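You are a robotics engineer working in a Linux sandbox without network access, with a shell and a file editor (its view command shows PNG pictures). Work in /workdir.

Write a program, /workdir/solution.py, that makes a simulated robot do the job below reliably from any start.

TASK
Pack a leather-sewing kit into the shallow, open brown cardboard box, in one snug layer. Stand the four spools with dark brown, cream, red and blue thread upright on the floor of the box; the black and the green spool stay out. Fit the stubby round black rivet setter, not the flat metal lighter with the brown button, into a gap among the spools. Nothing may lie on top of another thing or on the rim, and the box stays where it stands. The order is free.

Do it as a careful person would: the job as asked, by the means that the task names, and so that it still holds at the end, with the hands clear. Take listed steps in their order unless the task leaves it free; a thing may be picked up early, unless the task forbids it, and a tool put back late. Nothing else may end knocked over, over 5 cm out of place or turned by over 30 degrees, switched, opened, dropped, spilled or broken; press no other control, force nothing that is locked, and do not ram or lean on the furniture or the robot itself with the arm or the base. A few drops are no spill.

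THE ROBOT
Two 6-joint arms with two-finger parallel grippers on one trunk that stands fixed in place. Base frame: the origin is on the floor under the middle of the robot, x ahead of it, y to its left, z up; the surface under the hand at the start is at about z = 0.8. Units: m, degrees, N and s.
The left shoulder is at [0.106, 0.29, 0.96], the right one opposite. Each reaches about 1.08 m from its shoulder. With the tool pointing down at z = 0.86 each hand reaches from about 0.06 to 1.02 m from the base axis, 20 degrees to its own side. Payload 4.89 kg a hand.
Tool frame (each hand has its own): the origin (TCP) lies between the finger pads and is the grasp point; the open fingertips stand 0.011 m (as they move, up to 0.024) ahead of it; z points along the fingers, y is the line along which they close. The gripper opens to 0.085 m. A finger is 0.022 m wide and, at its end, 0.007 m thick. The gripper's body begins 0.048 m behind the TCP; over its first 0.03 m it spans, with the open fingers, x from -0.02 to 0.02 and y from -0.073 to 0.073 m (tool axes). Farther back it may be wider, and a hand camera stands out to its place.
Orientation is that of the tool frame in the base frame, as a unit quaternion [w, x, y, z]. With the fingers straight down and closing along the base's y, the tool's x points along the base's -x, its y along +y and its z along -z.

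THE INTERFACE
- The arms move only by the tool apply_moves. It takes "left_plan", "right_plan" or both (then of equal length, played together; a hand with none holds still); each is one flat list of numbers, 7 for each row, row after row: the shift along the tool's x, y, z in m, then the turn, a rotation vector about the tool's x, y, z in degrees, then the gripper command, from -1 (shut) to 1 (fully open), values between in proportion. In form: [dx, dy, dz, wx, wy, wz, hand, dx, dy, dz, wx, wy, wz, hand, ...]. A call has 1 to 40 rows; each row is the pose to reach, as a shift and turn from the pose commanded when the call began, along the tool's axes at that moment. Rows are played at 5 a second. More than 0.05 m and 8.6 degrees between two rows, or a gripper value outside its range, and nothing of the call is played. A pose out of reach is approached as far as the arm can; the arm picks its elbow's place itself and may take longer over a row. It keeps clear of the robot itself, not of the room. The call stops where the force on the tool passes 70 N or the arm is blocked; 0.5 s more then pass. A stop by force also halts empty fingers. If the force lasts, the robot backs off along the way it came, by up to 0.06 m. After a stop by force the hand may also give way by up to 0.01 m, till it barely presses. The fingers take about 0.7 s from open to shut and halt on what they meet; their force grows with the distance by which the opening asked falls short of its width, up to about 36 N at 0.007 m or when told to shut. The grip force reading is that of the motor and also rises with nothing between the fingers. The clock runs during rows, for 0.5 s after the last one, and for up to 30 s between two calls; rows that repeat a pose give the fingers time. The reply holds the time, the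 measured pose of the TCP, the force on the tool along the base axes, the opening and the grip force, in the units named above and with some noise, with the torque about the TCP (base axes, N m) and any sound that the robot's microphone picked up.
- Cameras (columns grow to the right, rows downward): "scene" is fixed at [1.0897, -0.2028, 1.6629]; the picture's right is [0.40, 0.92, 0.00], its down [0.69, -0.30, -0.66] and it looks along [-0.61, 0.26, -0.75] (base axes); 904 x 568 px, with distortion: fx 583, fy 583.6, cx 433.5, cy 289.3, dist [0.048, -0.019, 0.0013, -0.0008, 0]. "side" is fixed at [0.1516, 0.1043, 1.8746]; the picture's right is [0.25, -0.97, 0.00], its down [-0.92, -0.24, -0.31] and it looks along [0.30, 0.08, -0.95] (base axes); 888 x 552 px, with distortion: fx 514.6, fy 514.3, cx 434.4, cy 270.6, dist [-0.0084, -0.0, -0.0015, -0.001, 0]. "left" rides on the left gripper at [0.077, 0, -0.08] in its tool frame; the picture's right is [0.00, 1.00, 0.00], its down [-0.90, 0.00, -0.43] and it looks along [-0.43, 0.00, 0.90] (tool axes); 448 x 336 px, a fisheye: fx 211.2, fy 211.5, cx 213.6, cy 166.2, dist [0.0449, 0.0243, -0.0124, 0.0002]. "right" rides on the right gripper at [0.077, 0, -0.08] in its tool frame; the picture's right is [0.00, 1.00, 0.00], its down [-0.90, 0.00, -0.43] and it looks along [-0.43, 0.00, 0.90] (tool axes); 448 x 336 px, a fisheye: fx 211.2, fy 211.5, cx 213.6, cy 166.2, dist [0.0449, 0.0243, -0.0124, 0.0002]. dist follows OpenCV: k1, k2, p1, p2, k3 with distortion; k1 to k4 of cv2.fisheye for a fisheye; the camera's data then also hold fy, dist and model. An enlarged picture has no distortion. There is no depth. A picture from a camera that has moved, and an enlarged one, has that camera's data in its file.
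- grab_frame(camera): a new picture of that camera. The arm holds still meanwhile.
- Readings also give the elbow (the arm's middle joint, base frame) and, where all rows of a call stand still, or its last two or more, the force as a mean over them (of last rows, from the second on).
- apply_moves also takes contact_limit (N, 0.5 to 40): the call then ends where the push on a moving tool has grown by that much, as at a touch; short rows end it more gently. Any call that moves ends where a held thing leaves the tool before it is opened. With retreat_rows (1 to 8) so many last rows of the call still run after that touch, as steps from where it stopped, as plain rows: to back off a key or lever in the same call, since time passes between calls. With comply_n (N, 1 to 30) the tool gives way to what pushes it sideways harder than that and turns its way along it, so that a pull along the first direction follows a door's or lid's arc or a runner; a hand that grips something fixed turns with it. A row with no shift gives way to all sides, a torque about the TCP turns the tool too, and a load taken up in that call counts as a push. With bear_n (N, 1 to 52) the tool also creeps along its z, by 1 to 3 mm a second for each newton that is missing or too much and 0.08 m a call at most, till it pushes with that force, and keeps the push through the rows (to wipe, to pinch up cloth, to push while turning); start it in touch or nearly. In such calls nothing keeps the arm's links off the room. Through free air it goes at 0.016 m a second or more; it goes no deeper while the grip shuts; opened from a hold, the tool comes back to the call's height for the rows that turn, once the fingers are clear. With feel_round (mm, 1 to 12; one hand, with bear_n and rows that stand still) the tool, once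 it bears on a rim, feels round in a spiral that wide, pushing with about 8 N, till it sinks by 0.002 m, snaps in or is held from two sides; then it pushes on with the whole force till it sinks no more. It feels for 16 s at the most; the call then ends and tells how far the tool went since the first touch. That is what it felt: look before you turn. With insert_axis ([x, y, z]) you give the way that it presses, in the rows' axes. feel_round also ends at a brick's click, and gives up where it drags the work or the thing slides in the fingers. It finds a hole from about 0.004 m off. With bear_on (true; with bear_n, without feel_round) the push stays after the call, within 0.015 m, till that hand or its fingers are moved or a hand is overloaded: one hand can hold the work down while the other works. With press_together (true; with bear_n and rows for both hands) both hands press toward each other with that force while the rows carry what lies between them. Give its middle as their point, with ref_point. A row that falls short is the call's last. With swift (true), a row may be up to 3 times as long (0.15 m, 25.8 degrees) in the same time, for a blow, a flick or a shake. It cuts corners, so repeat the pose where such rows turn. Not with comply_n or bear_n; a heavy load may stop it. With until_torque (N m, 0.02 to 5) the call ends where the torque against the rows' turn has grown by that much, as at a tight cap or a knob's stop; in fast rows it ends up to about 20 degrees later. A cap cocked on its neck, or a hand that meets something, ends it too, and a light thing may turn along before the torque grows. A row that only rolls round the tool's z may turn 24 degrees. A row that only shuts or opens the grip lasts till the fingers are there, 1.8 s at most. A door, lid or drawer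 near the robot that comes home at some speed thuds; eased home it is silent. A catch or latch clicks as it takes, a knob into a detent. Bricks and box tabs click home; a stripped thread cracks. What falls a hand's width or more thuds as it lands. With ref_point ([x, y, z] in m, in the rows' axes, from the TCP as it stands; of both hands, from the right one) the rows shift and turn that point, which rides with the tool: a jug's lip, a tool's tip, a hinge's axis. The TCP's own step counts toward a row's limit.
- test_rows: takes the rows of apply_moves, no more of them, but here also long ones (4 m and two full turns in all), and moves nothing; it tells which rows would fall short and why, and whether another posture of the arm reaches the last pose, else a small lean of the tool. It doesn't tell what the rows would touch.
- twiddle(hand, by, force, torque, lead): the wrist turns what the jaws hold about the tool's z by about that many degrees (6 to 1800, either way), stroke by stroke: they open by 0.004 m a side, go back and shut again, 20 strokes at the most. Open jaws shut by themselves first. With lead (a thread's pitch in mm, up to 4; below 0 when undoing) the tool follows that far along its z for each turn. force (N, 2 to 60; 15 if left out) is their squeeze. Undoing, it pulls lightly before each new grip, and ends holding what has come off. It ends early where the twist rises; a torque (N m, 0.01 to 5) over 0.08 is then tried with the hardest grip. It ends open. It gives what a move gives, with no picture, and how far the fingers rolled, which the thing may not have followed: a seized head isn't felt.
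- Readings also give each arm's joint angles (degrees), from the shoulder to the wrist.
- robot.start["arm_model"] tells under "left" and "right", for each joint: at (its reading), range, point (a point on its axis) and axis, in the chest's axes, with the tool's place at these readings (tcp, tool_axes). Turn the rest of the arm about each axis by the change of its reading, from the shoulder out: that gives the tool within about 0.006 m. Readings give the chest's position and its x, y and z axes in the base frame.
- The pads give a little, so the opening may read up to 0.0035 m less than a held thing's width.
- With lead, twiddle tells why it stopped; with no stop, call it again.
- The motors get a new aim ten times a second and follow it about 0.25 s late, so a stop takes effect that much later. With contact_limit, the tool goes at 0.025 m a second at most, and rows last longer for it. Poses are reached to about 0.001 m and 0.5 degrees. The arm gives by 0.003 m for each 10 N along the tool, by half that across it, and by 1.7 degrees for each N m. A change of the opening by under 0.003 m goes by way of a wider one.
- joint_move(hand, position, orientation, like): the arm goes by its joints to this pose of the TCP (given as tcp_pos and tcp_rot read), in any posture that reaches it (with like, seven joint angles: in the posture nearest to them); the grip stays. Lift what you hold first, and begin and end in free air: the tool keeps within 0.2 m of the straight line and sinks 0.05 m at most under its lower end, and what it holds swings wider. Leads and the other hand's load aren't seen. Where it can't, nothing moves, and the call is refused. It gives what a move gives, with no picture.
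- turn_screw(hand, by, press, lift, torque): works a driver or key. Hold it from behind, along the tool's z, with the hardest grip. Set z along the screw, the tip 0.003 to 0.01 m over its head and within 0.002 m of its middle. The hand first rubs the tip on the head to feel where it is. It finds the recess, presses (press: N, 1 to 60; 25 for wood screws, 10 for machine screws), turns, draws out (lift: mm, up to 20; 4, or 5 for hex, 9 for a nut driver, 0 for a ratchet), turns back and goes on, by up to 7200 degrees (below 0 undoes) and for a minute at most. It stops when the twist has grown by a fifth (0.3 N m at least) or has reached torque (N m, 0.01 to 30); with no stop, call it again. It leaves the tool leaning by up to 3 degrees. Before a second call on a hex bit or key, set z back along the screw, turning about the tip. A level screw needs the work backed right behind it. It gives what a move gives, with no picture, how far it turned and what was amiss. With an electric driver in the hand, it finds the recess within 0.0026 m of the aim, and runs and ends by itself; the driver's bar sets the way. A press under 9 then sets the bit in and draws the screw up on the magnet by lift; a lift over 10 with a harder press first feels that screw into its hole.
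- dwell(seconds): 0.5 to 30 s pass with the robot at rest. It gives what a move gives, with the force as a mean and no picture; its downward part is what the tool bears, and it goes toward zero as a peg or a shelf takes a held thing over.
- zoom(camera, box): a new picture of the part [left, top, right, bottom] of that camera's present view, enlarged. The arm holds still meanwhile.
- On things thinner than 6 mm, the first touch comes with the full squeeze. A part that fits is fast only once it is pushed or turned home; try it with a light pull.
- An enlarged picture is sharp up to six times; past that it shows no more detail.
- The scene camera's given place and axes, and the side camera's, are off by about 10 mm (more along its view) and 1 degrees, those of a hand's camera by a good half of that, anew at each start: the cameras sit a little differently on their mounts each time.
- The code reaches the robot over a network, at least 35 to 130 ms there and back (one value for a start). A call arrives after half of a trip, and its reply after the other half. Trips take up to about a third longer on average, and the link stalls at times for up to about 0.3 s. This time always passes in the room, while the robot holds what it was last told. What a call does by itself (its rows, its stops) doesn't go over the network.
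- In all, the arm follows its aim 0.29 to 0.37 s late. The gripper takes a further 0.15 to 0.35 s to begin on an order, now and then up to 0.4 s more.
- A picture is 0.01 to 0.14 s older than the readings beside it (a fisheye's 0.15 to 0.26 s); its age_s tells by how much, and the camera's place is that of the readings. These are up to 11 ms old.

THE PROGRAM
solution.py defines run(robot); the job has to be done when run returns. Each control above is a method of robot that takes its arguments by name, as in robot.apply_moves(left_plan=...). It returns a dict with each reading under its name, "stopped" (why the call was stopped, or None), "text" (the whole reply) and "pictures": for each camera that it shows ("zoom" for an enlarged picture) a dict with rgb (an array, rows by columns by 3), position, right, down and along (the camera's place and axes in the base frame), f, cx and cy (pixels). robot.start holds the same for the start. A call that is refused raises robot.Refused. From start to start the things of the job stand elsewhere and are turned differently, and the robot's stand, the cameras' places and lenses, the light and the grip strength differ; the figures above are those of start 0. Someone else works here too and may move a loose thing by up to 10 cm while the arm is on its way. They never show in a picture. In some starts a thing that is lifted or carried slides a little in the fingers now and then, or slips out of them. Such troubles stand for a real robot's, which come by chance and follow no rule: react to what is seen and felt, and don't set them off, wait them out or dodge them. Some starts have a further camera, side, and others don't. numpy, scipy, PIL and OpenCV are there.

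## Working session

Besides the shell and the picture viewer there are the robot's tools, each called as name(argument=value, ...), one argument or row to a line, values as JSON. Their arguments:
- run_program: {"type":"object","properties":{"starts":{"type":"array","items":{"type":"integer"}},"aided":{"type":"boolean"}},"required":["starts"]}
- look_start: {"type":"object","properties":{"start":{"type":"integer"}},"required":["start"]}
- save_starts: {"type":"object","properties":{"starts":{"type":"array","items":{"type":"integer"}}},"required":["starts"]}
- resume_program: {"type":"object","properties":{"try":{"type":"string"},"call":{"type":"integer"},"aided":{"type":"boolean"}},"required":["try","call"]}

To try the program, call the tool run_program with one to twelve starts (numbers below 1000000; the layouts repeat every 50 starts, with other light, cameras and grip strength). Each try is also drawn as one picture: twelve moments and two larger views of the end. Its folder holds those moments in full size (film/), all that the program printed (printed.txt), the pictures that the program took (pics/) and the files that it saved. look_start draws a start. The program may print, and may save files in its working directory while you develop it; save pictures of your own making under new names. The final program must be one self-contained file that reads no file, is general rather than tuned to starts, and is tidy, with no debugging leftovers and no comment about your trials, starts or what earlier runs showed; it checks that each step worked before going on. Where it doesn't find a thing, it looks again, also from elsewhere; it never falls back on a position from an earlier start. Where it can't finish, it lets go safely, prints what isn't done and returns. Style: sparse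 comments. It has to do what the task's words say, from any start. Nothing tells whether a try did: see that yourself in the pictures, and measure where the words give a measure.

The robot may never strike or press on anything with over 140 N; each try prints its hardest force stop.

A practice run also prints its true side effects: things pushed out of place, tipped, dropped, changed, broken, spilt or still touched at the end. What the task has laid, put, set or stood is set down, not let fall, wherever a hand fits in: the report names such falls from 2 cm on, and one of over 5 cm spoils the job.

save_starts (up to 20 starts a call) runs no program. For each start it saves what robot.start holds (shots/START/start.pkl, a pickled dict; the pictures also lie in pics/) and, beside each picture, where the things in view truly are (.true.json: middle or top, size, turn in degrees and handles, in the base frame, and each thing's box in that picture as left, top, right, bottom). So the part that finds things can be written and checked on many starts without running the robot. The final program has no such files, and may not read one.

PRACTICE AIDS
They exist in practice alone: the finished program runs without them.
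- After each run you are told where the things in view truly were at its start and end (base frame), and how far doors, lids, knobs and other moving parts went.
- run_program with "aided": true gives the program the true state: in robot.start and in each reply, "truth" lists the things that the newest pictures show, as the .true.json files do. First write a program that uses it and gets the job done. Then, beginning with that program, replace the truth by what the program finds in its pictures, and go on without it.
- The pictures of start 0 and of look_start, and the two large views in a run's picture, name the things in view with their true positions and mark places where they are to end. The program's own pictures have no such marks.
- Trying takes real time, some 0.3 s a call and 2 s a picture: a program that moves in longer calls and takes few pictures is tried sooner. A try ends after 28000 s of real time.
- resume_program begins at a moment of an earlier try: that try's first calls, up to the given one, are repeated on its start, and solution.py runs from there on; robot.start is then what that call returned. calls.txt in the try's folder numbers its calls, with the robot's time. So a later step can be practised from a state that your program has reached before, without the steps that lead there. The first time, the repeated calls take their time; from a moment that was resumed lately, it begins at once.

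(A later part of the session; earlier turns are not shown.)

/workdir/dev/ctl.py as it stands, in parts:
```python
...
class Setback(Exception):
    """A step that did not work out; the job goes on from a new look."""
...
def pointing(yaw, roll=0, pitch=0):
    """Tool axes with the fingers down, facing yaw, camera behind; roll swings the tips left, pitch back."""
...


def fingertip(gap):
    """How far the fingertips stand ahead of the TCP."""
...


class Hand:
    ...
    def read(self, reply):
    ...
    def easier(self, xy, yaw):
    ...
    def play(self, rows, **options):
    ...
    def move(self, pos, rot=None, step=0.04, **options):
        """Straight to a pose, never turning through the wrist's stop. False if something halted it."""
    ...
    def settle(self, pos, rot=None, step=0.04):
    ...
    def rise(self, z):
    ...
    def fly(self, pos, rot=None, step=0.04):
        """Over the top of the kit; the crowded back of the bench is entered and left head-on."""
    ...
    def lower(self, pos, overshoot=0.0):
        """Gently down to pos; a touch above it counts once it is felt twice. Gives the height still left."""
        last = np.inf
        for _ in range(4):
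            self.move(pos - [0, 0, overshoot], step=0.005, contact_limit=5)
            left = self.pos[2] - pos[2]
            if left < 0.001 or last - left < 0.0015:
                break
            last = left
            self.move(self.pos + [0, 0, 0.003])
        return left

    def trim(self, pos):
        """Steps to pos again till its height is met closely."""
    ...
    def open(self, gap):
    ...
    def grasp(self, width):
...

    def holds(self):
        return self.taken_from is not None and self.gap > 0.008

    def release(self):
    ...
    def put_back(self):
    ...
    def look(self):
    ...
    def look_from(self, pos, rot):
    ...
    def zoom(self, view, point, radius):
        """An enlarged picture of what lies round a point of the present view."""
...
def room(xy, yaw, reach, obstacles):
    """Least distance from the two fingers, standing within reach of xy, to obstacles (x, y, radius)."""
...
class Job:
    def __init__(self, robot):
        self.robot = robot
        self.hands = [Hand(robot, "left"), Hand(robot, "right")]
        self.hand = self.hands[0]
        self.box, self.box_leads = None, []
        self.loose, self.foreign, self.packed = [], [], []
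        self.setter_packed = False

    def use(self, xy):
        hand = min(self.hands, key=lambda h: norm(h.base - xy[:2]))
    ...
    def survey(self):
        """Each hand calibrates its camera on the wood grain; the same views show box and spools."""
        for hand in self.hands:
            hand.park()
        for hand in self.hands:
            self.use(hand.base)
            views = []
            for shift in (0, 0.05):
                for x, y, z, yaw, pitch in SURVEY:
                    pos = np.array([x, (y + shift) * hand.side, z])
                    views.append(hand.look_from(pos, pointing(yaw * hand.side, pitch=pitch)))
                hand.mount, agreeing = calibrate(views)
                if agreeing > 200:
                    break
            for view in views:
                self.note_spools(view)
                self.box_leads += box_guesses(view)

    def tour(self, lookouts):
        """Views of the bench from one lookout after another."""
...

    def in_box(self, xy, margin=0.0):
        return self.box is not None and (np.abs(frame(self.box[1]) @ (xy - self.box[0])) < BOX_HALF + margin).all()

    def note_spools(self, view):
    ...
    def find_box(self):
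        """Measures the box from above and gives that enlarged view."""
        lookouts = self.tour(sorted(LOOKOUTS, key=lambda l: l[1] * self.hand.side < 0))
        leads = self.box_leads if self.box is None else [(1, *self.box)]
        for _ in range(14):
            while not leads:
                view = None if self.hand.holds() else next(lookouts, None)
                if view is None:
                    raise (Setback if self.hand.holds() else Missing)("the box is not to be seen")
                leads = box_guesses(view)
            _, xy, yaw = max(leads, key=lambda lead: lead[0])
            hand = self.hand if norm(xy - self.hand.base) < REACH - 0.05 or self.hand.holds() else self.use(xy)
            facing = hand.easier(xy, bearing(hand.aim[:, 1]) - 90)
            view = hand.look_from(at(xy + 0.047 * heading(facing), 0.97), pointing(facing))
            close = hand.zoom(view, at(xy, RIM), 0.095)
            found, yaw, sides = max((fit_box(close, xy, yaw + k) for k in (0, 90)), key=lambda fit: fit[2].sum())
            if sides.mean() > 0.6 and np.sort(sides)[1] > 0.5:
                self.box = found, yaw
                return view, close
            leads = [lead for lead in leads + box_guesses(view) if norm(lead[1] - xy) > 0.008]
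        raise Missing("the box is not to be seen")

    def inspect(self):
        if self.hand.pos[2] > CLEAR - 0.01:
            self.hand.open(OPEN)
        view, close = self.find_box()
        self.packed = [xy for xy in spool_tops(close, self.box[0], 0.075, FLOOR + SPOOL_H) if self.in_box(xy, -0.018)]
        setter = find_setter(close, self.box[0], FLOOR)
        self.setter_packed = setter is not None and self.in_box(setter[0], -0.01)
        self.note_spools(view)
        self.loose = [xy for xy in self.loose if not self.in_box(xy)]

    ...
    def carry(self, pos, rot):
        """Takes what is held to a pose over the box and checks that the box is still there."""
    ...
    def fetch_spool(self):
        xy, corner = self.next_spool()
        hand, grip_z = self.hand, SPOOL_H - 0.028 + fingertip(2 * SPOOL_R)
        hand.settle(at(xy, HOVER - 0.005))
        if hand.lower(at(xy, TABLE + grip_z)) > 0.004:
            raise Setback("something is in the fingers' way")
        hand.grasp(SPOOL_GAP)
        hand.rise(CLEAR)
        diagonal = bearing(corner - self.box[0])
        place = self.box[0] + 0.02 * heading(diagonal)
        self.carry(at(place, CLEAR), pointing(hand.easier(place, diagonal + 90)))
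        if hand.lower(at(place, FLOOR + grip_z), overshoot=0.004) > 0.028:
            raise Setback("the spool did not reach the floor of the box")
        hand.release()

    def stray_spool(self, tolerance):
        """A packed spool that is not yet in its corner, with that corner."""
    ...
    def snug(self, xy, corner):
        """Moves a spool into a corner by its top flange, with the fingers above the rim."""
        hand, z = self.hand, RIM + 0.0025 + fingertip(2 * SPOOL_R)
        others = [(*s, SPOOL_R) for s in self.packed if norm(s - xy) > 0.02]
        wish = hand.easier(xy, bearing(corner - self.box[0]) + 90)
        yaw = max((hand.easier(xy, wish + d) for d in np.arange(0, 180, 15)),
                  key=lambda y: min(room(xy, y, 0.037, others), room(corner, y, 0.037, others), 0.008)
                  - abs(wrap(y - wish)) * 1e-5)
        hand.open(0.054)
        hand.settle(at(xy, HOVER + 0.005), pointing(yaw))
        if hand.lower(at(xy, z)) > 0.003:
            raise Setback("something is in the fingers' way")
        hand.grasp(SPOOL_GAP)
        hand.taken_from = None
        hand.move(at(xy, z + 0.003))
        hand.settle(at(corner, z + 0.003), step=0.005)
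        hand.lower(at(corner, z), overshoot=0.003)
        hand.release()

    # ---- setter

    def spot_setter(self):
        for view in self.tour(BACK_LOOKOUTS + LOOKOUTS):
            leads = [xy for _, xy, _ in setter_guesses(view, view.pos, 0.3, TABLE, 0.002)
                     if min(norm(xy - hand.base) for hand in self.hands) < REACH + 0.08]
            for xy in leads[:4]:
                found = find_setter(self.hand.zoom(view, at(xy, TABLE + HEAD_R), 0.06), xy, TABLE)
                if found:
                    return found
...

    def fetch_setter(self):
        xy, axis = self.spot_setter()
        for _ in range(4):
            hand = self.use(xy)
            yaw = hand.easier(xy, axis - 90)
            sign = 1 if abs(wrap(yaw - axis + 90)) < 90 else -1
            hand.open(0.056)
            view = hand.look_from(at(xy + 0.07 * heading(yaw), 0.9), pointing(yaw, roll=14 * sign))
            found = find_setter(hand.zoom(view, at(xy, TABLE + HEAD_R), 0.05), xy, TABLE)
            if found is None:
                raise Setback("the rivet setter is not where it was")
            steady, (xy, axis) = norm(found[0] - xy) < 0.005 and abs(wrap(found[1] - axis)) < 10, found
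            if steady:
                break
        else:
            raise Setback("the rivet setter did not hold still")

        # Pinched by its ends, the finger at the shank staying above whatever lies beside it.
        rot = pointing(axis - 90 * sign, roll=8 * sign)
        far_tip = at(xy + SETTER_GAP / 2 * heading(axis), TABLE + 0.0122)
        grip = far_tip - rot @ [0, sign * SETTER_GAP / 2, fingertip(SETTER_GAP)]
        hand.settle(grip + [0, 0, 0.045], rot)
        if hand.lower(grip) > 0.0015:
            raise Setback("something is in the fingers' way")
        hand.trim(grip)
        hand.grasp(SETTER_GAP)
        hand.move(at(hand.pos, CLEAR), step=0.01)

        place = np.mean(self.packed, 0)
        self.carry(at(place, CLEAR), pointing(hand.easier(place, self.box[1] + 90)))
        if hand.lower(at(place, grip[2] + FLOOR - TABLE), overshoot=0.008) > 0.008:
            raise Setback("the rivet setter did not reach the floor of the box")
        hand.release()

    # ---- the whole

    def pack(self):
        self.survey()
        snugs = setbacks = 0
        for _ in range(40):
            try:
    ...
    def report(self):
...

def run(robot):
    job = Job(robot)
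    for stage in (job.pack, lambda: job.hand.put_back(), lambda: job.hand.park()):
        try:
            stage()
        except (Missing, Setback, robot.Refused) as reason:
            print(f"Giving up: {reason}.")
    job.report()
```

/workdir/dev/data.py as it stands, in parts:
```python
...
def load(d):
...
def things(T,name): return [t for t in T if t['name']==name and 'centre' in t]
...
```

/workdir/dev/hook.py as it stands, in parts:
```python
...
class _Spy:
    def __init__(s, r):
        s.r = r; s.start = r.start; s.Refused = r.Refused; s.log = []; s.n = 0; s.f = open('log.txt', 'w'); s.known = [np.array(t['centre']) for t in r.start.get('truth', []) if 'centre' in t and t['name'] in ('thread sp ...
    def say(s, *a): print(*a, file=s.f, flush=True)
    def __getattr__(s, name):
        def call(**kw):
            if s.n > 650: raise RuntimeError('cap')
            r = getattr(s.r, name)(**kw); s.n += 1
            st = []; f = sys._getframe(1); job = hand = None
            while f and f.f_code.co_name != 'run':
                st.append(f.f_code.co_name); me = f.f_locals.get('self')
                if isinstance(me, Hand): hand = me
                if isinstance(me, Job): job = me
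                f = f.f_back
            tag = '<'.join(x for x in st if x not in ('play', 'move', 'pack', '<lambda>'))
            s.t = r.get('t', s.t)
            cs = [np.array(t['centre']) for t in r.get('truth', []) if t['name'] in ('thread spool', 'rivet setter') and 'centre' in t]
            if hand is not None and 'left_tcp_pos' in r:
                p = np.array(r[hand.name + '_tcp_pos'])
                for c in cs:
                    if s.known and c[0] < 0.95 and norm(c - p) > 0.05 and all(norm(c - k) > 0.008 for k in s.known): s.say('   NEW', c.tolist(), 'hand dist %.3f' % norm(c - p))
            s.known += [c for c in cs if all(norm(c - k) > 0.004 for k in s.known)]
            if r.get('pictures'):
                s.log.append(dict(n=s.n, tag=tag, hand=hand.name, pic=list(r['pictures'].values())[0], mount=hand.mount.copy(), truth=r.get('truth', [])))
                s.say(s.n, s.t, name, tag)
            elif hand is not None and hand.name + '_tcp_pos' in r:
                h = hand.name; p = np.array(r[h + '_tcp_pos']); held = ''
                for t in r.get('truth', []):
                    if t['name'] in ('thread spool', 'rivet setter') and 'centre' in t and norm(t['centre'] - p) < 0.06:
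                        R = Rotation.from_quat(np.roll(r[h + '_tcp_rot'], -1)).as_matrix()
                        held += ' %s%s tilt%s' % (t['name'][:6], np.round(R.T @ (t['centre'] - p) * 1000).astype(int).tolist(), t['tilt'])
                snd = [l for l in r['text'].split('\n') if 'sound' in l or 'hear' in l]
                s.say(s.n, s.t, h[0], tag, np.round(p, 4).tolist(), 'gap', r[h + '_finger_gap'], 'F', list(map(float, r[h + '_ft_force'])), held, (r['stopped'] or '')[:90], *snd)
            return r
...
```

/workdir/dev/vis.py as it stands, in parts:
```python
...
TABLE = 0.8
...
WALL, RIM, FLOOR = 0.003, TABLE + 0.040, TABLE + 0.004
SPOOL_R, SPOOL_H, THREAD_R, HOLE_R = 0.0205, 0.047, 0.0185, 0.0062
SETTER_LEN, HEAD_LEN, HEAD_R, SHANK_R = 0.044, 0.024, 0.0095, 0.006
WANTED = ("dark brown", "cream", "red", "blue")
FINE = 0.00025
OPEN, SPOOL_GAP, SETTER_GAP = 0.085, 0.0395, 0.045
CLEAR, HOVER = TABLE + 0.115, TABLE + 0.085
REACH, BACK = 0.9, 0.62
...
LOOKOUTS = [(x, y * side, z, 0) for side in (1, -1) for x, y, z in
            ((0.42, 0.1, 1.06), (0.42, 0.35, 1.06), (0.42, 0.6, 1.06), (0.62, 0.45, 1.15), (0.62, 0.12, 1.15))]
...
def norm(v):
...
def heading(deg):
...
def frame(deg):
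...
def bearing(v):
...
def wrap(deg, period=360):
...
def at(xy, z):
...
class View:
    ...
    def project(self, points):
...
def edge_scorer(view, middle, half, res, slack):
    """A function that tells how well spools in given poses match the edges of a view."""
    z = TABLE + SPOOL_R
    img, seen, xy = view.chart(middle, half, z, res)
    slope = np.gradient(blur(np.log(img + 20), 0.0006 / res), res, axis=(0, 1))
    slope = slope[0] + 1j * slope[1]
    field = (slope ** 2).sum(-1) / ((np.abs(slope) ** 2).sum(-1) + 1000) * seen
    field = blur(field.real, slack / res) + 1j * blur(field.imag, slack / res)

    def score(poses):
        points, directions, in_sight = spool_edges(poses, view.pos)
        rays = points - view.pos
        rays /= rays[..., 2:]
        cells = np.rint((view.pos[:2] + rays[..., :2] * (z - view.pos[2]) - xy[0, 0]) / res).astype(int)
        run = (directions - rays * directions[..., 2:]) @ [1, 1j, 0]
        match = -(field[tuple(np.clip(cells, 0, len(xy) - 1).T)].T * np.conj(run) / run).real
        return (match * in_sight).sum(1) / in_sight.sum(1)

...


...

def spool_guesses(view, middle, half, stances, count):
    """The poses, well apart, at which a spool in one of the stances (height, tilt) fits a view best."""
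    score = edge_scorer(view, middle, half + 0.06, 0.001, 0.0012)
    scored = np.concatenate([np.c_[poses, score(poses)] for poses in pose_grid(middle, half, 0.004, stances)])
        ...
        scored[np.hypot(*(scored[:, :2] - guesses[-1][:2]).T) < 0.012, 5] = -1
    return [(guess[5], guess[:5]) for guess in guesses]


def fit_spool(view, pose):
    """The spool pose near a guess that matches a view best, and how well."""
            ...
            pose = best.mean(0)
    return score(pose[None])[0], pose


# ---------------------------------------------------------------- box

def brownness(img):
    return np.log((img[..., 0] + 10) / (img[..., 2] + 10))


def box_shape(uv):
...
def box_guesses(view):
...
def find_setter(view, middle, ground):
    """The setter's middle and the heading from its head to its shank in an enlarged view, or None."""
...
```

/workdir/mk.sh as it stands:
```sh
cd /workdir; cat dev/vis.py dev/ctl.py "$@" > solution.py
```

View /workdir/v/a.png

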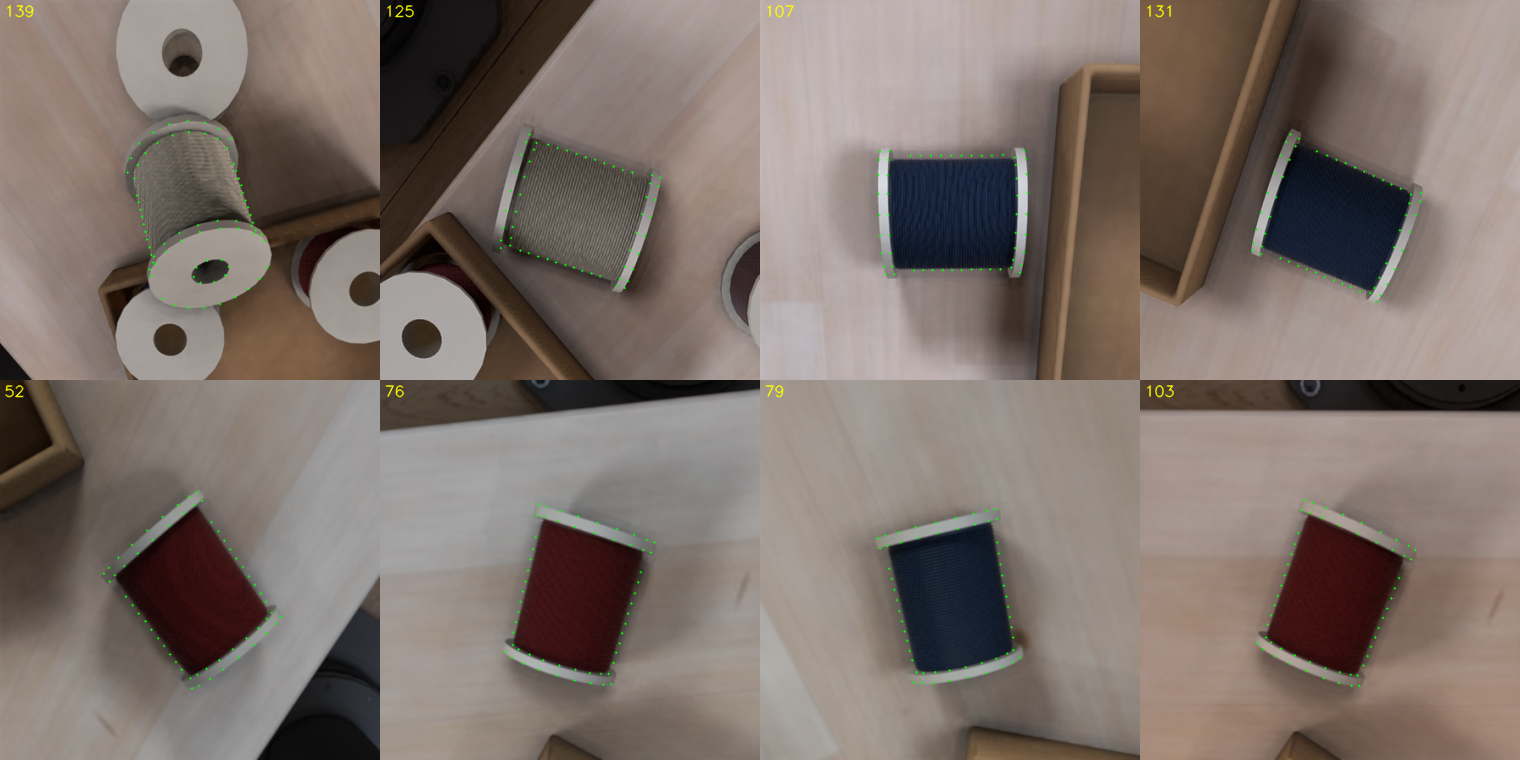

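```bash
cd /workdir/dev && sed -i 's/0.0205, 0.047, 0.0185, 0.0062/0.0205, 0.047, 0.0175, 0.0062/' vis.py && cat > tl.py <<'E'
from data import *
import vis,inspect
LY=[(0.819,90)]; TI=[(0.823,90),(0.84,60),(0.85,35)]
src=inspect.getsource(vis.edge_scorer)
cases=[]
for d in sum((runs(p) for p in sys.argv[1:]),[]):
    if d[-2:] not in('53','57','58','59'): continue
    o=load(d)
    for k,e in enumerate(o):
        if e['zoom'] and e['tag'].startswith('zoom<_drop') and e['n'] not in(103,106,128,131): cases.append((e,o[k-1],o[k-2]))
for eps,sg in((1000,0.0006),(4000,0.0006),(3000,0.0009)):
  exec(src.replace('+ 1000)','+ %d)'%eps).replace('0.0006 / res','%f / res'%sg),vis.__dict__); print(eps,sg)
  for e,*ws in cases:
        v=e['v']; odd=[t for t in things(e['truth'],'thread spool') if t['tilt']>3]
        t=min(odd,key=lambda t:norm(v.project(t['centre'])-np.array(v.rgb.shape[1::-1])/2)); c=np.array(t['centre'])
        G=spool_guesses(v,c+[0.01,-0.008,0],0.025,TI,3)
        F=sorted((fit_spool(v,g) for _,g in G),key=lambda f:-f[0])
        out='%s %d %s %s %s'%(e['run'][9:],e['n'],np.round([f[0] for f in F],2),np.round((F[0][1][:3]-c)*1000),np.round(F[0][1][4]-t['tilt']))
        w=ws[-1]
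        if not w['zoom']:
            w=w['v']; G=sorted((fit_spool(w,g) for _,g in spool_guesses(w,w.pos[:2],0.2,LY,8)),key=lambda f:-f[0])
            out+=' wide '+' '.join('%.2f%s'%(s,'*' if any(norm(g[:2]-q['centre'][:2])<0.025 for q in odd) else 'u' if any(norm(g[:2]-q['centre'][:2])<0.035 for q in things(e['truth'],'thread spool')) else '') for s,g in G[:6])
        print(out)
E
python tl.py '011*'
```

```text
1000 0.0006
53 139 [0.82 0.56 0.51] [0. 0. 2.] -1.0 wide 0.54u 0.53 0.52u 0.50u 0.50 0.49
57 125 [0.89 0.87 0.63] [-0.  1.  4.] -1.0 wide 0.64* 0.56u 0.54u 0.50 0.49 0.49
58 107 [0.97 0.97 0.61] [0. 0. 1.] 0.0 wide 0.86* 0.57u 0.57u 0.47 0.46 0.45
59 52 [0.91 0.58 0.48] [-0.  0.  2.] -4.0 wide 0.90* 0.63* 0.56 0.56 0.46 0.45
59 76 [0.91 0.91 0.58] [0. 1. 3.] -1.0 wide 0.85* 0.75u 0.54 0.51* 0.40 0.40
59 79 [0.94 0.93 0.93] [1. 1. 1.] -0.0
4000 0.0006
53 139 [0.79 0.49 0.45] [0. 0. 3.] -1.0 wide 0.51u 0.51u 0.48 0.47 0.46 0.45u
57 125 [0.84 0.84 0.58] [-0.  1.  3.] -1.0 wide 0.58* 0.54u 0.53u 0.48 0.45 0.45
58 107 [0.95 0.95 0.49] [0. 0. 1.] -0.0 wide 0.84* 0.50u 0.49u 0.45u 0.42 0.42
59 52 [0.86 0.86 0.51] [-0.  1.  2.] -4.0 wide 0.87* 0.54* 0.43 0.42 0.41 0.39
59 76 [0.87 0.87 0.86] [1. 1. 2.] -0.0 wide 0.76* 0.67u 0.54* 0.43 0.39 0.38
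59 79 [0.9 0.9 0.9] [1. 1. 1.] 0.0
3000 0.0009
53 139 [0.76 0.49 0.41] [1. 0. 2.] -1.0 wide 0.52u 0.52u 0.51 0.48u 0.48u 0.47
57 125 [0.82 0.59 0.47] [-0.  1.  0.] -3.0 wide 0.59* 0.55u 0.55u 0.48 0.46 0.45
58 107 [0.94 0.94 0.51] [0. 0. 1.] -1.0 wide 0.85* 0.53u 0.52u 0.51u 0.44 0.44
59 52 [0.85 0.85 0.54] [-0.  1.  2.] -4.0 wide 0.87* 0.59* 0.43 0.42 0.40 0.39
59 76 [0.86 0.54 0.42] [1. 1. 2.] 1.0 wide 0.77* 0.70u 0.54* 0.45 0.39 0.39
59 79 [0.87 0.87 0.54] [1. 1. 1.] -1.0
```

```bash
cd /workdir && python - <<'E'
s=open('dev/vis.py').read()
s=s.replace("0.0006 / res","0.0007 / res").replace("+ 1000) * seen","+ 2500) * seen")
s=s.replace('''def spool_guesses(view, middle, half, stances, count):
    """The poses, well apart, at which a spool in one of the stances (height, tilt) fits a view best."""
''','''def spool_guesses(view, middle, half, stances, count):
    """The poses, well apart, at which a spool in one of the stances (height, tilt) fits a view best."""
''')
s=s.replace("    return [(guess[5], guess[:5]) for guess in guesses]\n","    return [guess[:5] for guess in guesses]\n")
s=s.replace('''    return score(pose[None])[0], pose
''','''    return score(pose[None])[0], pose


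def fallen_spools(view, guesses, least):
    """Poses, the likeliest first, of spools near the guesses that do not stand on the ground."""
    fits = sorted((fit_spool(view, guess) for guess in guesses), key=lambda fit: -fit[0])
    return [pose for score, pose in fits if score > least and pose[2] > TABLE + 0.008
            and (abs(pose[4]) > 15 or pose[2] > FLOOR + SPOOL_H / 2 + 0.012)]
''')
s=s.replace('''WANTED =''','''LYING = [(TABLE + SPOOL_R, 90)]
LEANING = [(TABLE + 0.055, 90), (TABLE + 0.04, 60), (TABLE + 0.05, 35), (TABLE + 0.035, 20)]
WANTED =''')
open('dev/vis.py','w').write(s)

s=open('dev/ctl.py').read()
s=s.replace('''            if left < 0.001 or last - left < 0.0015:
''','''            if left < 0.001 or last - left < 0.0015 or self.lost_hold():
''')
s=s.replace('''    def holds(self):
        return self.taken_from is not None and self.gap > 0.008
''','''    def pick(self, pos, width, leeway=0.004):
        if self.lower(pos) > leeway:
            raise Setback("something is in the fingers' way")
        self.grasp(width)

    def holds(self):
        return self.taken_from is not None and self.gap > 0.008

    def lost_hold(self):
        return self.taken_from is not None and not self.holds()

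    def set_down(self, pos, leeway):
        """Lowers what is held till it rests, no more than leeway above pos, and lets go."""
        left = self.lower(pos, overshoot=0.006)
        if self.lost_hold():
            raise Setback("it slipped out of the fingers")
        if left > leeway:
            raise Setback("it came to rest on something")
        self.release()
''')
s=s.replace('''        self.setter_packed = False

''','''        self.boxed_setter, self.setter_set_down = None, False
        self.strip = []

''',1)
s=s.replace('''    def in_box(self''','''    def lookouts(self):
        return sorted(LOOKOUTS, key=lambda lookout: lookout[1] * self.hand.side < 0)

    def in_box(self''')
s=s.replace("self.tour(sorted(LOOKOUTS, key=lambda l: l[1] * self.hand.side < 0))","self.tour(self.lookouts())")
s=s.replace('''                self.box_leads += box_guesses(view)
''','''                self.box_leads += box_guesses(view)
        self.strip = [xy[0] for xy in self.loose]
''')
s=s.replace('''        self.setter_packed = setter is not None and self.in_box(setter[0], -0.01)
''','''        self.boxed_setter = setter if setter and self.in_box(setter[0], -0.01) else None
''')
s=s.replace('''        if hand.lower(at(xy, TABLE + grip_z)) > 0.004:
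            raise Setback("something is in the fingers' way")
        hand.grasp(SPOOL_GAP)
''','''        hand.pick(at(xy, TABLE + grip_z), SPOOL_GAP)
''')
s=s.replace('''        if hand.lower(at(place, FLOOR + grip_z), overshoot=0.004) > 0.028:
            raise Setback("the spool did not reach the floor of the box")
        hand.release()
''','''        hand.set_down(at(place, FLOOR + grip_z), 0.028)
''')
s=s.replace('''        if hand.lower(at(xy, z)) > 0.003:
            raise Setback("something is in the fingers' way")
        hand.grasp(SPOOL_GAP)
''','''        hand.pick(at(xy, z), SPOOL_GAP, leeway=0.003)
''')
s=s.replace('''    # ---- setter
''','''    # ---- fallen spools

    def make_out_fallen(self, view, pose):
        close = self.hand.zoom(view, pose[:3], 0.065)
        guesses = [pose, *spool_guesses(close, pose, 0.024, LYING + LEANING, 4)]
        return next(iter(fallen_spools(close, guesses, 0.67)), None)

    def search(self):
        """Looks till all spools are accounted for; gives the pose of a fallen one if it finds that first."""
        views = self.tour([(*self.box[0], 1.0, 0), *self.lookouts()])
        while len(self.packed + self.loose) < len(WANTED) and (view := next(views, None)):
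            self.note_spools(view)
            guesses = spool_guesses(view, self.hand.pos, 0.2, LYING, 8)
            if self.in_box(self.hand.pos[:2]):
                guesses += spool_guesses(view, self.box[0], 0.11, LEANING, 14)
            for lead in fallen_spools(view, guesses, 0.48)[:4] if len(self.packed + self.loose) < len(WANTED) else []:
                pose = self.make_out_fallen(view, lead)
                if pose is not None:
                    return pose
        return None

    def free_spot(self, near):
        """A place with room all round, on the strip of the bench where the kit stood."""
        xs, obstacles = [*self.strip, self.box[0][0]], np.array(self.obstacles(near))[:, :2]
        spots = [np.array([(min(xs) + max(xs)) / 2, y * self.hand.side]) for y in np.arange(0, 0.56, 0.02)]
        return max(spots, key=lambda spot: min(np.hypot(*(obstacles - spot).T).min(), 0.16) - 0.01 * norm(spot - near))

    def shift_fallen(self, pose, spot):
        """Takes a spool from above, by its sides or, where only they are free, its ends, and lays it at spot."""
        hand, (xy, (z, axis, tilt)) = self.hand, np.split(pose, [2])
        obstacles = self.obstacles(xy)
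        by_ends = tilt > 75 and room(xy, axis, 0.042, obstacles) < min(room(xy, axis + 90, 0.045, obstacles), 0)
        width, swing = (SPOOL_H, 90) if by_ends else (SPOOL_GAP, 0)
        above = fingertip(width) - 0.008
        hand.open(width + 0.014)
        hand.settle(at(xy, max(z + 0.065, HOVER)), pointing(hand.easier(xy, axis + swing)))
        hand.pick(at(xy, z + above), width, leeway=0.005)
        height = max(hand.pos[2] + 0.05, CLEAR)
        hand.rise(height)
        hand.fly(at(spot, height), pointing(hand.easier(spot, 90 + swing)), step=0.03)
        hand.set_down(at(spot, TABLE + SPOOL_R + above), 0.03)

    def stand_up(self, pose):
        """Grips a lying spool with the hand leaning toward one of its ends, and leans it over the other way."""
        hand, xy = self.hand, pose[:2]
        before, after = (pointing(hand.easier(xy, pose[3]), pitch=pitch) for pitch in (-38, 48))
        grip = at(xy, TABLE + SPOOL_R) - 0.011 * before[:, 2]
        hand.open(0.065)
        hand.settle(at(grip, HOVER), before)
        hand.pick(grip, SPOOL_GAP)
        hand.rise(TABLE + 0.055)
        grip = at(xy, TABLE + SPOOL_H / 2) - 0.011 * after[:, 2]
        hand.move(at(grip, hand.pos[2]), after)
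        hand.set_down(grip, 0.015)
        self.loose.append(xy)

    def rescue(self, pose):
        hand = self.use(pose[:2])
        spot = self.free_spot(pose[:2])
        for _ in range(3):
            facing = hand.easier(pose, pose[3])
            hand.open(OPEN)
            view = hand.look_from(at(pose[:2] + 0.05 * heading(facing), pose[2] + 0.13), pointing(facing))
            self.note_spools(view)
            pose = self.make_out_fallen(view, pose)
            if pose is None:
                return
            if pose[4] > 75 and norm(pose[:2] - spot) < 0.04:
                return self.stand_up(pose)
            self.shift_fallen(pose, spot)
            pose = np.array([*spot, TABLE + SPOOL_R, 90, 90])

    # ---- setter
''')
a=s.index("    def fetch_setter"); b=s.index("def run(")
s=s[:a]+'''    def fetch_setter(self):
        """Pinches the setter by its ends, the finger at its shank staying above whatever lies beside it."""
        (xy, axis), ground, roll = (self.boxed_setter, FLOOR, 0) if self.boxed_setter else (self.spot_setter(), TABLE, 8)
        self.setter_set_down = False
        for _ in range(4):
            hand = self.use(xy)
            yaw = hand.easier(xy, axis - 90)
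            sign = 1 if abs(wrap(yaw - axis + 90)) < 90 else -1
            hand.open(0.056)
            view = hand.look_from(at(xy + 0.07 * heading(yaw), 0.9), pointing(yaw, roll=14 * sign))
            found = find_setter(hand.zoom(view, at(xy, ground + HEAD_R), 0.05), xy, ground)
            if found is None:
                raise Setback("the rivet setter is not where it was")
            steady, (xy, axis) = norm(found[0] - xy) < 0.005 and abs(wrap(found[1] - axis)) < 10, found
            if steady:
                break
        else:
            raise Setback("the rivet setter did not hold still")

        rot = pointing(axis - 90 * sign, roll=roll * sign)
        far_tip = at(xy + SETTER_GAP / 2 * heading(axis), ground + 0.0122)
        grip = far_tip - rot @ [0, sign * SETTER_GAP / 2, fingertip(SETTER_GAP)]
        hand.settle(at(grip, HOVER - 0.005), rot)
        if hand.lower(grip) > 0.0015:
            raise Setback("something is in the fingers' way")
        hand.trim(grip)
        hand.grasp(SETTER_GAP)
        hand.move(at(hand.pos, CLEAR), step=0.01)

        place = np.mean(self.packed, 0)
        self.carry(at(place, CLEAR), pointing(hand.easier(place, self.box[1] + 90)))
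        hand.set_down(at(place, grip[2] + FLOOR - ground), 0.008)
        self.setter_set_down = True

    # ---- the whole

    def undone(self):
        spools = len(WANTED) - len(self.packed)
        return ([f"{spools} of the spools"] if spools > 0 else []) + (
            [] if self.boxed_setter and self.setter_set_down else ["the rivet setter"])

    def pack(self):
        self.survey()
        snugs = setbacks = 0
        for _ in range(40):
            try:
                self.inspect()
                if not self.undone():
                    return
                fallen = self.search()
                stray = None if self.boxed_setter else self.stray_spool(0.003 + 0.001 * max(snugs - 1, 0))
                snugs = snugs + 1 if stray else 0
                if fallen is not None:
                    self.rescue(fallen)
                elif stray:
                    self.snug(*stray)
                elif len(self.packed) < len(WANTED):
                    self.fetch_spool()
                else:
                    self.fetch_setter()
            except Setback as setback:
                setbacks += 1
                if setbacks > 12:
                    raise
                print(f"Trying again: {setback}.")
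                self.hand.put_back()


'''+s[b:]
s=s.replace("    job.report()","""    print(f"Not packed: {' and '.join(job.undone())}." if job.undone() else "The kit is packed.")""")
s=s.replace('''        hand, z = self.hand, RIM + 0.0025''','''        hand, z = self.use(xy) if norm(xy - self.hand.base) > REACH - 0.05 else self.hand, RIM + 0.0025''') if False else s
s=s.replace('''        hand.open(0.054)
        hand.settle(''','''        hand.open(0.054)
        hand.fly(at(xy, CLEAR), pointing(yaw))
        hand.settle(''').replace("hand.settle(at(xy, HOVER + 0.005), pointing(yaw))","hand.settle(at(xy, HOVER))")
open('dev/ctl.py','w').write(s)
E
cat > dev/drop.py <<'E'


_carry = Job.carry
def _bad_carry(self, pos, rot):
    robot = self.robot; h = self.hand
    if not hasattr(self, 'rng'):
        self.rng = rng = np.random.default_rng(int(abs(robot.start['left_tcp_pos'][0]) * 1e6 + SEED) % 100000)
        self.when = list(PLAN(rng)); self.count = 0
    rng = self.rng; k = len(self.packed)
    if k not in self.when: return _carry(self, pos, rot)
    self.when.remove(k)
    d = pos - h.pos; L = norm(d)
    if k < 4:
        p = at(self.box[0] + rng.uniform(0, 1) ** 0.5 * FAR * heading(rng.uniform(0, 360)), CLEAR)
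        h.fly(p, rot); h.move(p, pointing(bearing(rot[:, 1]) - 90, pitch=rng.choice(PITCH)))
        h.grip = 2 * (h.gap + 0.008) / OPEN - 1; h.play([[0] * 6] * 2)
        what = np.round(frame(self.box[1]) @ (p[:2] - self.box[0]) * 1000)
    else:
        what = mode = rng.choice(MODES)
        if mode == 'lift': h.move(at(h.pos, rng.uniform(0.86, 0.9)))
        if mode == 'box': h.fly(pos, rot)
        if mode == 'way': h.fly(np.array([max(rng.uniform(0.62, 0.78), 0.62), h.pos[1], CLEAR]))
        if mode == 'near': h.fly(pos + at(0.12 * heading(rng.uniform(-90, 90)), 0), rot)
        step = h.rot.T @ (d / L) * (0.02 if mode in ('way', 'near') else 0); g = 2 * (h.gap + 0.006) / OPEN - 1
        plan = []
        for j in range(1, 6): plan += [*map(float, step * j), 0, 0, 0, g]
        h.read(robot.apply_moves(**{h.name + '_plan': plan})); h.grip = g
    h.taken_from = None
    h.look()
    odd = [(t['name'][:5], t['centre'], t['tilt']) for t in robot.log[-1]['truth'] if 'centre' in t and t['centre'][0] < 0.97 and (t['name'] == 'thread spool' and (t['tilt'] > 2 or t['centre'][2] > 0.83) or k == 4 and t['name'] == 'rivet setter')]
    raise Setback('DROPPED #%d %s %s' % (k, what, odd))
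Job.carry = _bad_carry
SEED = 1; FAR = 0.1; PITCH = [0, 40, -40]; MODES = ['lift', 'box', 'way', 'near']
PLAN = lambda rng: sorted(rng.choice(4, 2, replace=False))
E
sed -i 's/s.n > 650/s.n > 750/' dev/hook.py; sh mk.sh dev/hook.py dev/drop.py; python -m pyflakes solution.py 2>&1 | head; python -c "import ast;ast.parse(open('solution.py').read())"
```

```text
python3.13: No module named pyflakes
```

run_program(
  starts=[100,101,103,104,108],
  aided=true,
)

```text
start 100: the program ran to its end; ended at 426 s after 287 calls; force stops 0; side effects: spool tipped; picture: runs/017_start100/film.png
truly, at the start (base frame, m): thread spool middle [0.456, 0.272, 0.823], turned -148.0 degrees; gift box top [0.552, 0.141, 0.804], turned 104.0 degrees; thread spool middle [0.462, 0.545, 0.823], turned 5.0 degrees; thread spool middle [0.393, -0.122, 0.823], turned 115.0 degrees; thread spool middle [0.339, 0.096, 0.823], turned 14.0 degrees; rivet setter middle [0.855, 0.087, 0.81], turned -85.0 degrees; wool dauber middle [0.687, -0.093, 0.807], turned 112.0 degrees; wool dauber middle [0.702, -0.044, 0.807], turned 120.0 degrees; glue brush middle [0.63, 0.7, 0.805], turned -86.0 degrees; sanding block middle [0.655, -0.22, 0.815], turned -85.0 degrees; moving jaw middle [0.809, 0.272, 0.935], slid to 0.0 (shut -0.006, open 0.015); door key middle [0.776, 0.634, 0.802], turned -10.0 degrees; gift box middle [0.552, 0.141, 0.82], turned 104.0 degrees; clamp knob middle [0.76, 0.253, 0.88], turned to 0.0 degrees (shut -660.0, open 1800.0); magnetic key pouch middle [0.765, 0.72, 0.804], turned -84.0 degrees; unstitched key pouch middle [0.905, 0.297, 1.06], turned -87.0 degrees
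truly, at the end (base frame, m): thread spool middle [0.598, 0.116, 0.827], turned -146.0 degrees; gift box top [0.553, 0.14, 0.804], turned 104.0 degrees; thread spool middle [0.526, 0.097, 0.827], turned 4.0 degrees; thread spool middle [0.448, 0.4, 0.819], turned 180.0 degrees; thread spool middle [0.579, 0.183, 0.827], turned 14.0 degrees; rivet setter middle [0.855, 0.087, 0.81], turned -85.0 degrees; hard felt block middle [0.68, -0.54, 0.809], turned -70.0 degrees; edge slicker middle [0.688, -0.37, 0.812], turned -8.0 degrees; glue brush middle [0.63, 0.7, 0.805], turned -86.0 degrees; edge burnisher plug middle [0.805, -0.597, 0.9], turned 180.0 degrees; sanding block middle [0.655, -0.22, 0.815], turned -85.0 degrees
truly, parts that move: moving jaw slides from -6 (shut) to 15 (open) mm: 0 at the start, 0 to 0 on the way, 0 at the end; clamp knob turns from -660 (shut) to 1800 (open) degrees: 0 at the start, 0 to 0 on the way, 0 at the end; lighter button slides from 0 (shut) to 3 (open) mm: -0 at the start, -0 to -0 on the way, -0 at the end; orange pouch flap turns from 0 (shut) to 165 (open) degrees: -0 at the start, -0 to -0 on the way, -0 at the end
62 Trying again: DROPPED #0 [  8. -78.] [('threa', [0.667, 0.18, 0.819], 90)].
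101 Trying again: something is in the fingers' way.
286 Giving up: a spool is not to be seen.
287 Not packed: 1 of the spools and the rivet setter.
t 426.3 real 379

start 101: the program ran to its end; ended at 517 s after 342 calls; force stops 0; side effects: spool tipped; gift box was pushed out of place; picture: runs/017_start101/film.png
truly, at the start (base frame, m): thread spool middle [0.432, 0.253, 0.823], turned 95.0 degrees; gift box top [0.562, 0.117, 0.804], turned 165.0 degrees; thread spool middle [0.372, 0.016, 0.823], turned -171.0 degrees; thread spool middle [0.357, -0.276, 0.823], turned -108.0 degrees; thread spool middle [0.526, -0.394, 0.823], turned 101.0 degrees; rivet setter middle [0.855, 0.087, 0.81], turned -85.0 degrees; moving jaw middle [0.809, 0.272, 0.935], slid to 0.0 (shut -0.006, open 0.015); clamp knob middle [0.76, 0.253, 0.88], turned to 0.0 degrees (shut -660.0, open 1800.0); unstitched key pouch middle [0.905, 0.297, 1.06], turned -87.0 degrees; gift box middle [0.562, 0.117, 0.82], turned 165.0 degrees; sanding block middle [0.655, -0.22, 0.815], turned -85.0 degrees; waxed thread middle [0.947, 0.307, 0.928]; wool dauber middle [0.687, -0.093, 0.807], turned 112.0 degrees; edge slicker middle [0.688, -0.37, 0.812], turned -8.0 degrees; harness needle middle [0.914, 0.226, 0.83], turned 2.0 degrees; wool dauber middle [0.702, -0.044, 0.807], turned 120.0 degrees
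truly, at the end (base frame, m): thread spool middle [0.466, 0.34, 0.823], turned 0.0 degrees; gift box top [0.504, 0.324, 0.804], turned 0.0 degrees; thread spool middle [0.472, 0.286, 0.827], turned 26.0 degrees; thread spool middle [0.535, 0.364, 0.827], turned -151.0 degrees; thread spool middle [0.539, 0.325, 0.827], turned -56.0 degrees; rivet setter middle [0.855, 0.087, 0.81], turned -85.0 degrees; gift box middle [0.504, 0.324, 0.82], turned 0.0 degrees; hard felt block middle [0.68, -0.54, 0.809], turned -70.0 degrees; edge slicker middle [0.688, -0.37, 0.812], turned -8.0 degrees; glue brush middle [0.63, 0.7, 0.805], turned -86.0 degrees; edge burnisher plug middle [0.805, -0.597, 0.9], turned 180.0 degrees; sanding block middle [0.655, -0.22, 0.815], turned -85.0 degrees
truly, parts that move: moving jaw slides from -6 (shut) to 15 (open) mm: 0 at the start, 0 to 0 on the way, 0 at the end; clamp knob turns from -660 (shut) to 1800 (open) degrees: 0 at the start, 0 to 0 on the way, 0 at the end; lighter button slides from 0 (shut) to 3 (open) mm: -0 at the start, -0 to -0 on the way, -0 at the end; burnishing wheel turns from 0 (shut) to 360 (open) degrees: 0 at the start, 0 to 0 on the way, 0 at the end; burnisher switch turns from -22 (shut) to 22 (open) degrees: -22 at the start, -22 to -22 on the way, -22 at the end
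65 Trying again: DROPPED #0 [-86.  24.] [].
228 Trying again: DROPPED #3 [-30.  -4.] [('threa', [0.592, 0.111, 0.871], 11)].
271 Trying again: it came to rest on something.
340 Giving up: the box is not to be seen.
342 Not packed: 1 of the spools and the rivet setter.
t 517.1 real 459

start 103: the program ran to its end; ended at 498 s after 321 calls; force stops 0; side effects: none; picture: runs/017_start103/film.png
truly, at the start (base frame, m): thread spool middle [0.444, 0.217, 0.823], turned 106.0 degrees; gift box top [0.377, -0.067, 0.804], turned -109.0 degrees; thread spool middle [0.398, 0.29, 0.823], turned 126.0 degrees; thread spool middle [0.325, -0.209, 0.823], turned 107.0 degrees; thread spool middle [0.344, -0.357, 0.823], turned 81.0 degrees; rivet setter middle [0.805, 0.087, 0.81], turned -85.0 degrees; moving jaw middle [0.759, 0.272, 0.935], slid to 0.0 (shut -0.006, open 0.015); clamp knob middle [0.71, 0.253, 0.88], turned to 0.0 degrees (shut -660.0, open 1800.0); unstitched key pouch middle [0.855, 0.297, 1.06], turned -87.0 degrees; sanding block middle [0.605, -0.22, 0.815], turned -85.0 degrees; waxed thread middle [0.897, 0.307, 0.928]; edge slicker middle [0.638, -0.37, 0.812], turned -8.0 degrees; harness needle middle [0.864, 0.226, 0.83], turned 2.0 degrees; wool dauber middle [0.637, -0.093, 0.807], turned 112.0 degrees; leather coaster middle [0.725, -0.3, 0.802], turned -30.0 degrees; wool dauber middle [0.652, -0.044, 0.807], turned 120.0 degrees
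truly, at the end (base frame, m): thread spool middle [0.332, -0.088, 0.827], turned -157.0 degrees; gift box top [0.377, -0.068, 0.804], turned -109.0 degrees; thread spool middle [0.401, -0.112, 0.827], turned 126.0 degrees; thread spool middle [0.423, -0.046, 0.827], turned -120.0 degrees; thread spool middle [0.353, -0.023, 0.827], turned 82.0 degrees; rivet setter middle [0.374, -0.07, 0.814], turned -18.0 degrees; hard felt block middle [0.63, -0.54, 0.809], turned -70.0 degrees; edge slicker middle [0.638, -0.37, 0.812], turned -8.0 degrees; edge burnisher plug middle [0.755, -0.597, 0.9], turned 180.0 degrees; glue brush middle [0.58, 0.7, 0.805], turned -86.0 degrees; moving jaw middle [0.759, 0.272, 0.935], slid to 0.0 (shut -0.006, open 0.015); clamp knob middle [0.71, 0.253, 0.88], turned to 0.0 degrees (shut -660.0, open 1800.0); sanding block middle [0.605, -0.22, 0.815], turned -85.0 degrees; door key middle [0.726, 0.634, 0.802], turned -10.0 degrees
truly, parts that move: moving jaw slides from -6 (shut) to 15 (open) mm: 0 at the start, 0 to 0 on the way, 0 at the end; clamp knob turns from -660 (shut) to 1800 (open) degrees: 0 at the start, 0 to 0 on the way, 0 at the end; lighter button slides from 0 (shut) to 3 (open) mm: -0 at the start, -0 to -0 on the way, -0 at the end
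60 Trying again: DROPPED #0 [-2. 97.] [].
165 Trying again: DROPPED #2 [-17.   7.] [('threa', [0.384, -0.094, 0.823], 90)].
321 The kit is packed.
t 498.4 real 428

start 104: the program ran to its end; ended at 766 s after 481 calls; force stops 0; side effects: spool tipped; picture: runs/017_start104/film.png
truly, at the start (base frame, m): thread spool middle [0.443, 0.357, 0.823], turned 75.0 degrees; gift box top [0.451, -0.154, 0.804], turned -81.0 degrees; thread spool middle [0.516, 0.099, 0.823], turned 0.0 degrees; thread spool middle [0.448, -0.27, 0.823], turned 112.0 degrees; thread spool middle [0.494, -0.546, 0.823], turned -75.0 degrees; rivet setter middle [0.805, 0.137, 0.81], turned -85.0 degrees; edge slicker middle [0.638, -0.32, 0.812], turned -8.0 degrees; sanding block middle [0.605, -0.17, 0.815], turned -85.0 degrees; wool dauber middle [0.652, 0.006, 0.807], turned 120.0 degrees; gift box middle [0.451, -0.154, 0.82], turned -81.0 degrees; wool dauber middle [0.637, -0.043, 0.807], turned 112.0 degrees; clamp knob middle [0.71, 0.303, 0.88], turned to 0.0 degrees (shut -660.0, open 1800.0); hard felt block middle [0.63, -0.49, 0.809], turned -70.0 degrees; leather coaster middle [0.725, -0.25, 0.802], turned -30.0 degrees; moving jaw middle [0.759, 0.323, 0.935], slid to 0.0 (shut -0.006, open 0.015); edge burnisher plug middle [0.755, -0.547, 0.9], turned -180.0 degrees
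truly, at the end (base frame, m): thread spool middle [0.419, -0.194, 0.827], turned 75.0 degrees; gift box top [0.451, -0.154, 0.804], turned -81.0 degrees; thread spool middle [0.494, -0.182, 0.827], turned -158.0 degrees; thread spool middle [0.409, -0.126, 0.827], turned -95.0 degrees; thread spool middle [0.483, -0.114, 0.827], turned -73.0 degrees; rivet setter middle [0.45, -0.154, 0.814], turned 9.0 degrees; hard felt block middle [0.63, -0.49, 0.809], turned -70.0 degrees; edge burnisher plug middle [0.755, -0.547, 0.9], turned -180.0 degrees; moving jaw middle [0.759, 0.323, 0.935], slid to 0.0 (shut -0.006, open 0.015); clamp knob middle [0.71, 0.303, 0.88], turned to 0.0 degrees (shut -660.0, open 1800.0); edge slicker middle [0.638, -0.32, 0.812], turned -8.0 degrees; glue brush middle [0.58, 0.75, 0.805], turned -86.0 degrees; unstitched key pouch middle [0.855, 0.347, 1.06], turned -87.0 degrees; gift box middle [0.451, -0.154, 0.82], turned -81.0 degrees
truly, parts that move: clamp knob turns from -660 (shut) to 1800 (open) degrees: 0 at the start, 0 to 0 on the way, 0 at the end; moving jaw slides from -6 (shut) to 15 (open) mm: 0 at the start, 0 to 0 on the way, 0 at the end; lighter button slides from 0 (shut) to 3 (open) mm: -0 at the start, -0 to -0 on the way, -0 at the end
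64 Trying again: DROPPED #0 [70. 66.] [('threa', [0.331, -0.103, 0.819], 90)].
230 Trying again: DROPPED #2 [40. 29.] [('threa', [0.479, -0.168, 0.823], 90)].
481 The kit is packed.
t 765.9 real 679

start 108: the program ran to its end; ended at 1219 s after 751 calls; force stops 0; side effects: spool tipped; gift box was pushed out of place; lighter was pushed out of place; rivet setter is still touched; picture: runs/017_start108/film.png
truly, at the start (base frame, m): thread spool middle [0.479, 0.162, 0.823], turned -174.0 degrees; gift box top [0.38, -0.149, 0.804], turned 180.0 degrees; thread spool middle [0.541, 0.053, 0.823], turned -79.0 degrees; thread spool middle [0.441, -0.33, 0.823], turned 130.0 degrees; thread spool middle [0.527, -0.28, 0.823], turned -163.0 degrees; rivet setter middle [0.855, 0.037, 0.81], turned -85.0 degrees; clamp knob middle [0.76, 0.203, 0.88], turned to 0.0 degrees (shut -660.0, open 1800.0); moving jaw middle [0.809, 0.222, 0.935], slid to 0.0 (shut -0.006, open 0.015); sanding block middle [0.655, -0.27, 0.815], turned -85.0 degrees; edge slicker middle [0.688, -0.42, 0.812], turned -8.0 degrees; wool dauber middle [0.702, -0.094, 0.807], turned 120.0 degrees; wool dauber middle [0.687, -0.143, 0.807], turned 112.0 degrees; leather coaster middle [0.775, -0.35, 0.802], turned -30.0 degrees; unstitched key pouch middle [0.905, 0.247, 1.06], turned -87.0 degrees; gift box middle [0.38, -0.149, 0.82], turned 180.0 degrees; mini lighter middle [0.869, 0.022, 0.806], turned -75.0 degrees
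truly, at the end (base frame, m): thread spool middle [0.474, -0.6, 0.827], turned -32.0 degrees; gift box top [0.506, -0.563, 0.804], turned 96.0 degrees; thread spool middle [0.463, -0.53, 0.827], turned -152.0 degrees; thread spool middle [0.54, -0.525, 0.827], turned 30.0 degrees; thread spool middle [0.547, -0.594, 0.827], turned -40.0 degrees; rivet setter middle [0.549, -0.341, 0.893], turned 7.0 degrees; sanding block middle [0.655, -0.27, 0.815], turned -85.0 degrees; edge slicker middle [0.688, -0.42, 0.812], turned -8.0 degrees; wool dauber middle [0.687, -0.143, 0.807], turned 112.0 degrees; gift box middle [0.506, -0.563, 0.82], turned 96.0 degrees; leather coaster middle [0.775, -0.35, 0.802], turned -30.0 degrees; wool dauber middle [0.702, -0.094, 0.807], turned 120.0 degrees; hard felt block middle [0.68, -0.59, 0.809], turned -70.0 degrees; leather panel middle [0.825, -0.18, 0.801], turned -98.0 degrees; leather coaster middle [0.87, -0.42, 0.802], turned -60.0 degrees; leather coaster middle [0.885, -0.31, 0.802], turned -90.0 degrees
truly, parts that move: clamp knob turns from -660 (shut) to 1800 (open) degrees: 0 at the start, 0 to 0 on the way, 0 at the end; moving jaw slides from -6 (shut) to 15 (open) mm: 0 at the start, 0 to 0 on the way, 0 at the end; lighter button slides from 0 (shut) to 3 (open) mm: -0 at the start, -0 to -0 on the way, -0 at the end
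103 Trying again: DROPPED #1 [ 19. -91.] [('threa', [0.376, -0.251, 0.819], 90)].
128 Trying again: it came to rest on something.
283 Trying again: DROPPED #3 [64. 76.] [('threa', [0.453, -0.057, 0.819], 90)].
337 Trying again: the grip missed.
543 Trying again: a place is out of reach.
578 Trying again: a place is out of reach.
612 Trying again: a place is out of reach.
646 Trying again: a place is out of reach.
683 Trying again: a place is out of reach.
718 Trying again: a place is out of reach.
^^
  File "solution.py", line 518, in settle
    if not self.move(pos, rot, step):
           ~~~~~~~~~^^^^^^^^^^^^^^^^
  File "solution.py", line 510, in move
    if not self.play(rows, **options):
           ~~~~~~~~~^^^^^^^^^^^^^^^^^
  File "solution.py", line 494, in play
    reply = self.robot.apply_moves(**{f"{self.name}_plan": plan}, **options)
  File "solution.py", line 995, in call
    if s.n > 750: raise RuntimeError('cap')
                  ^^^^^^^^^^^^^^^^^^^^^^^^^
RuntimeError: cap

t 1219.4 real 1144
```

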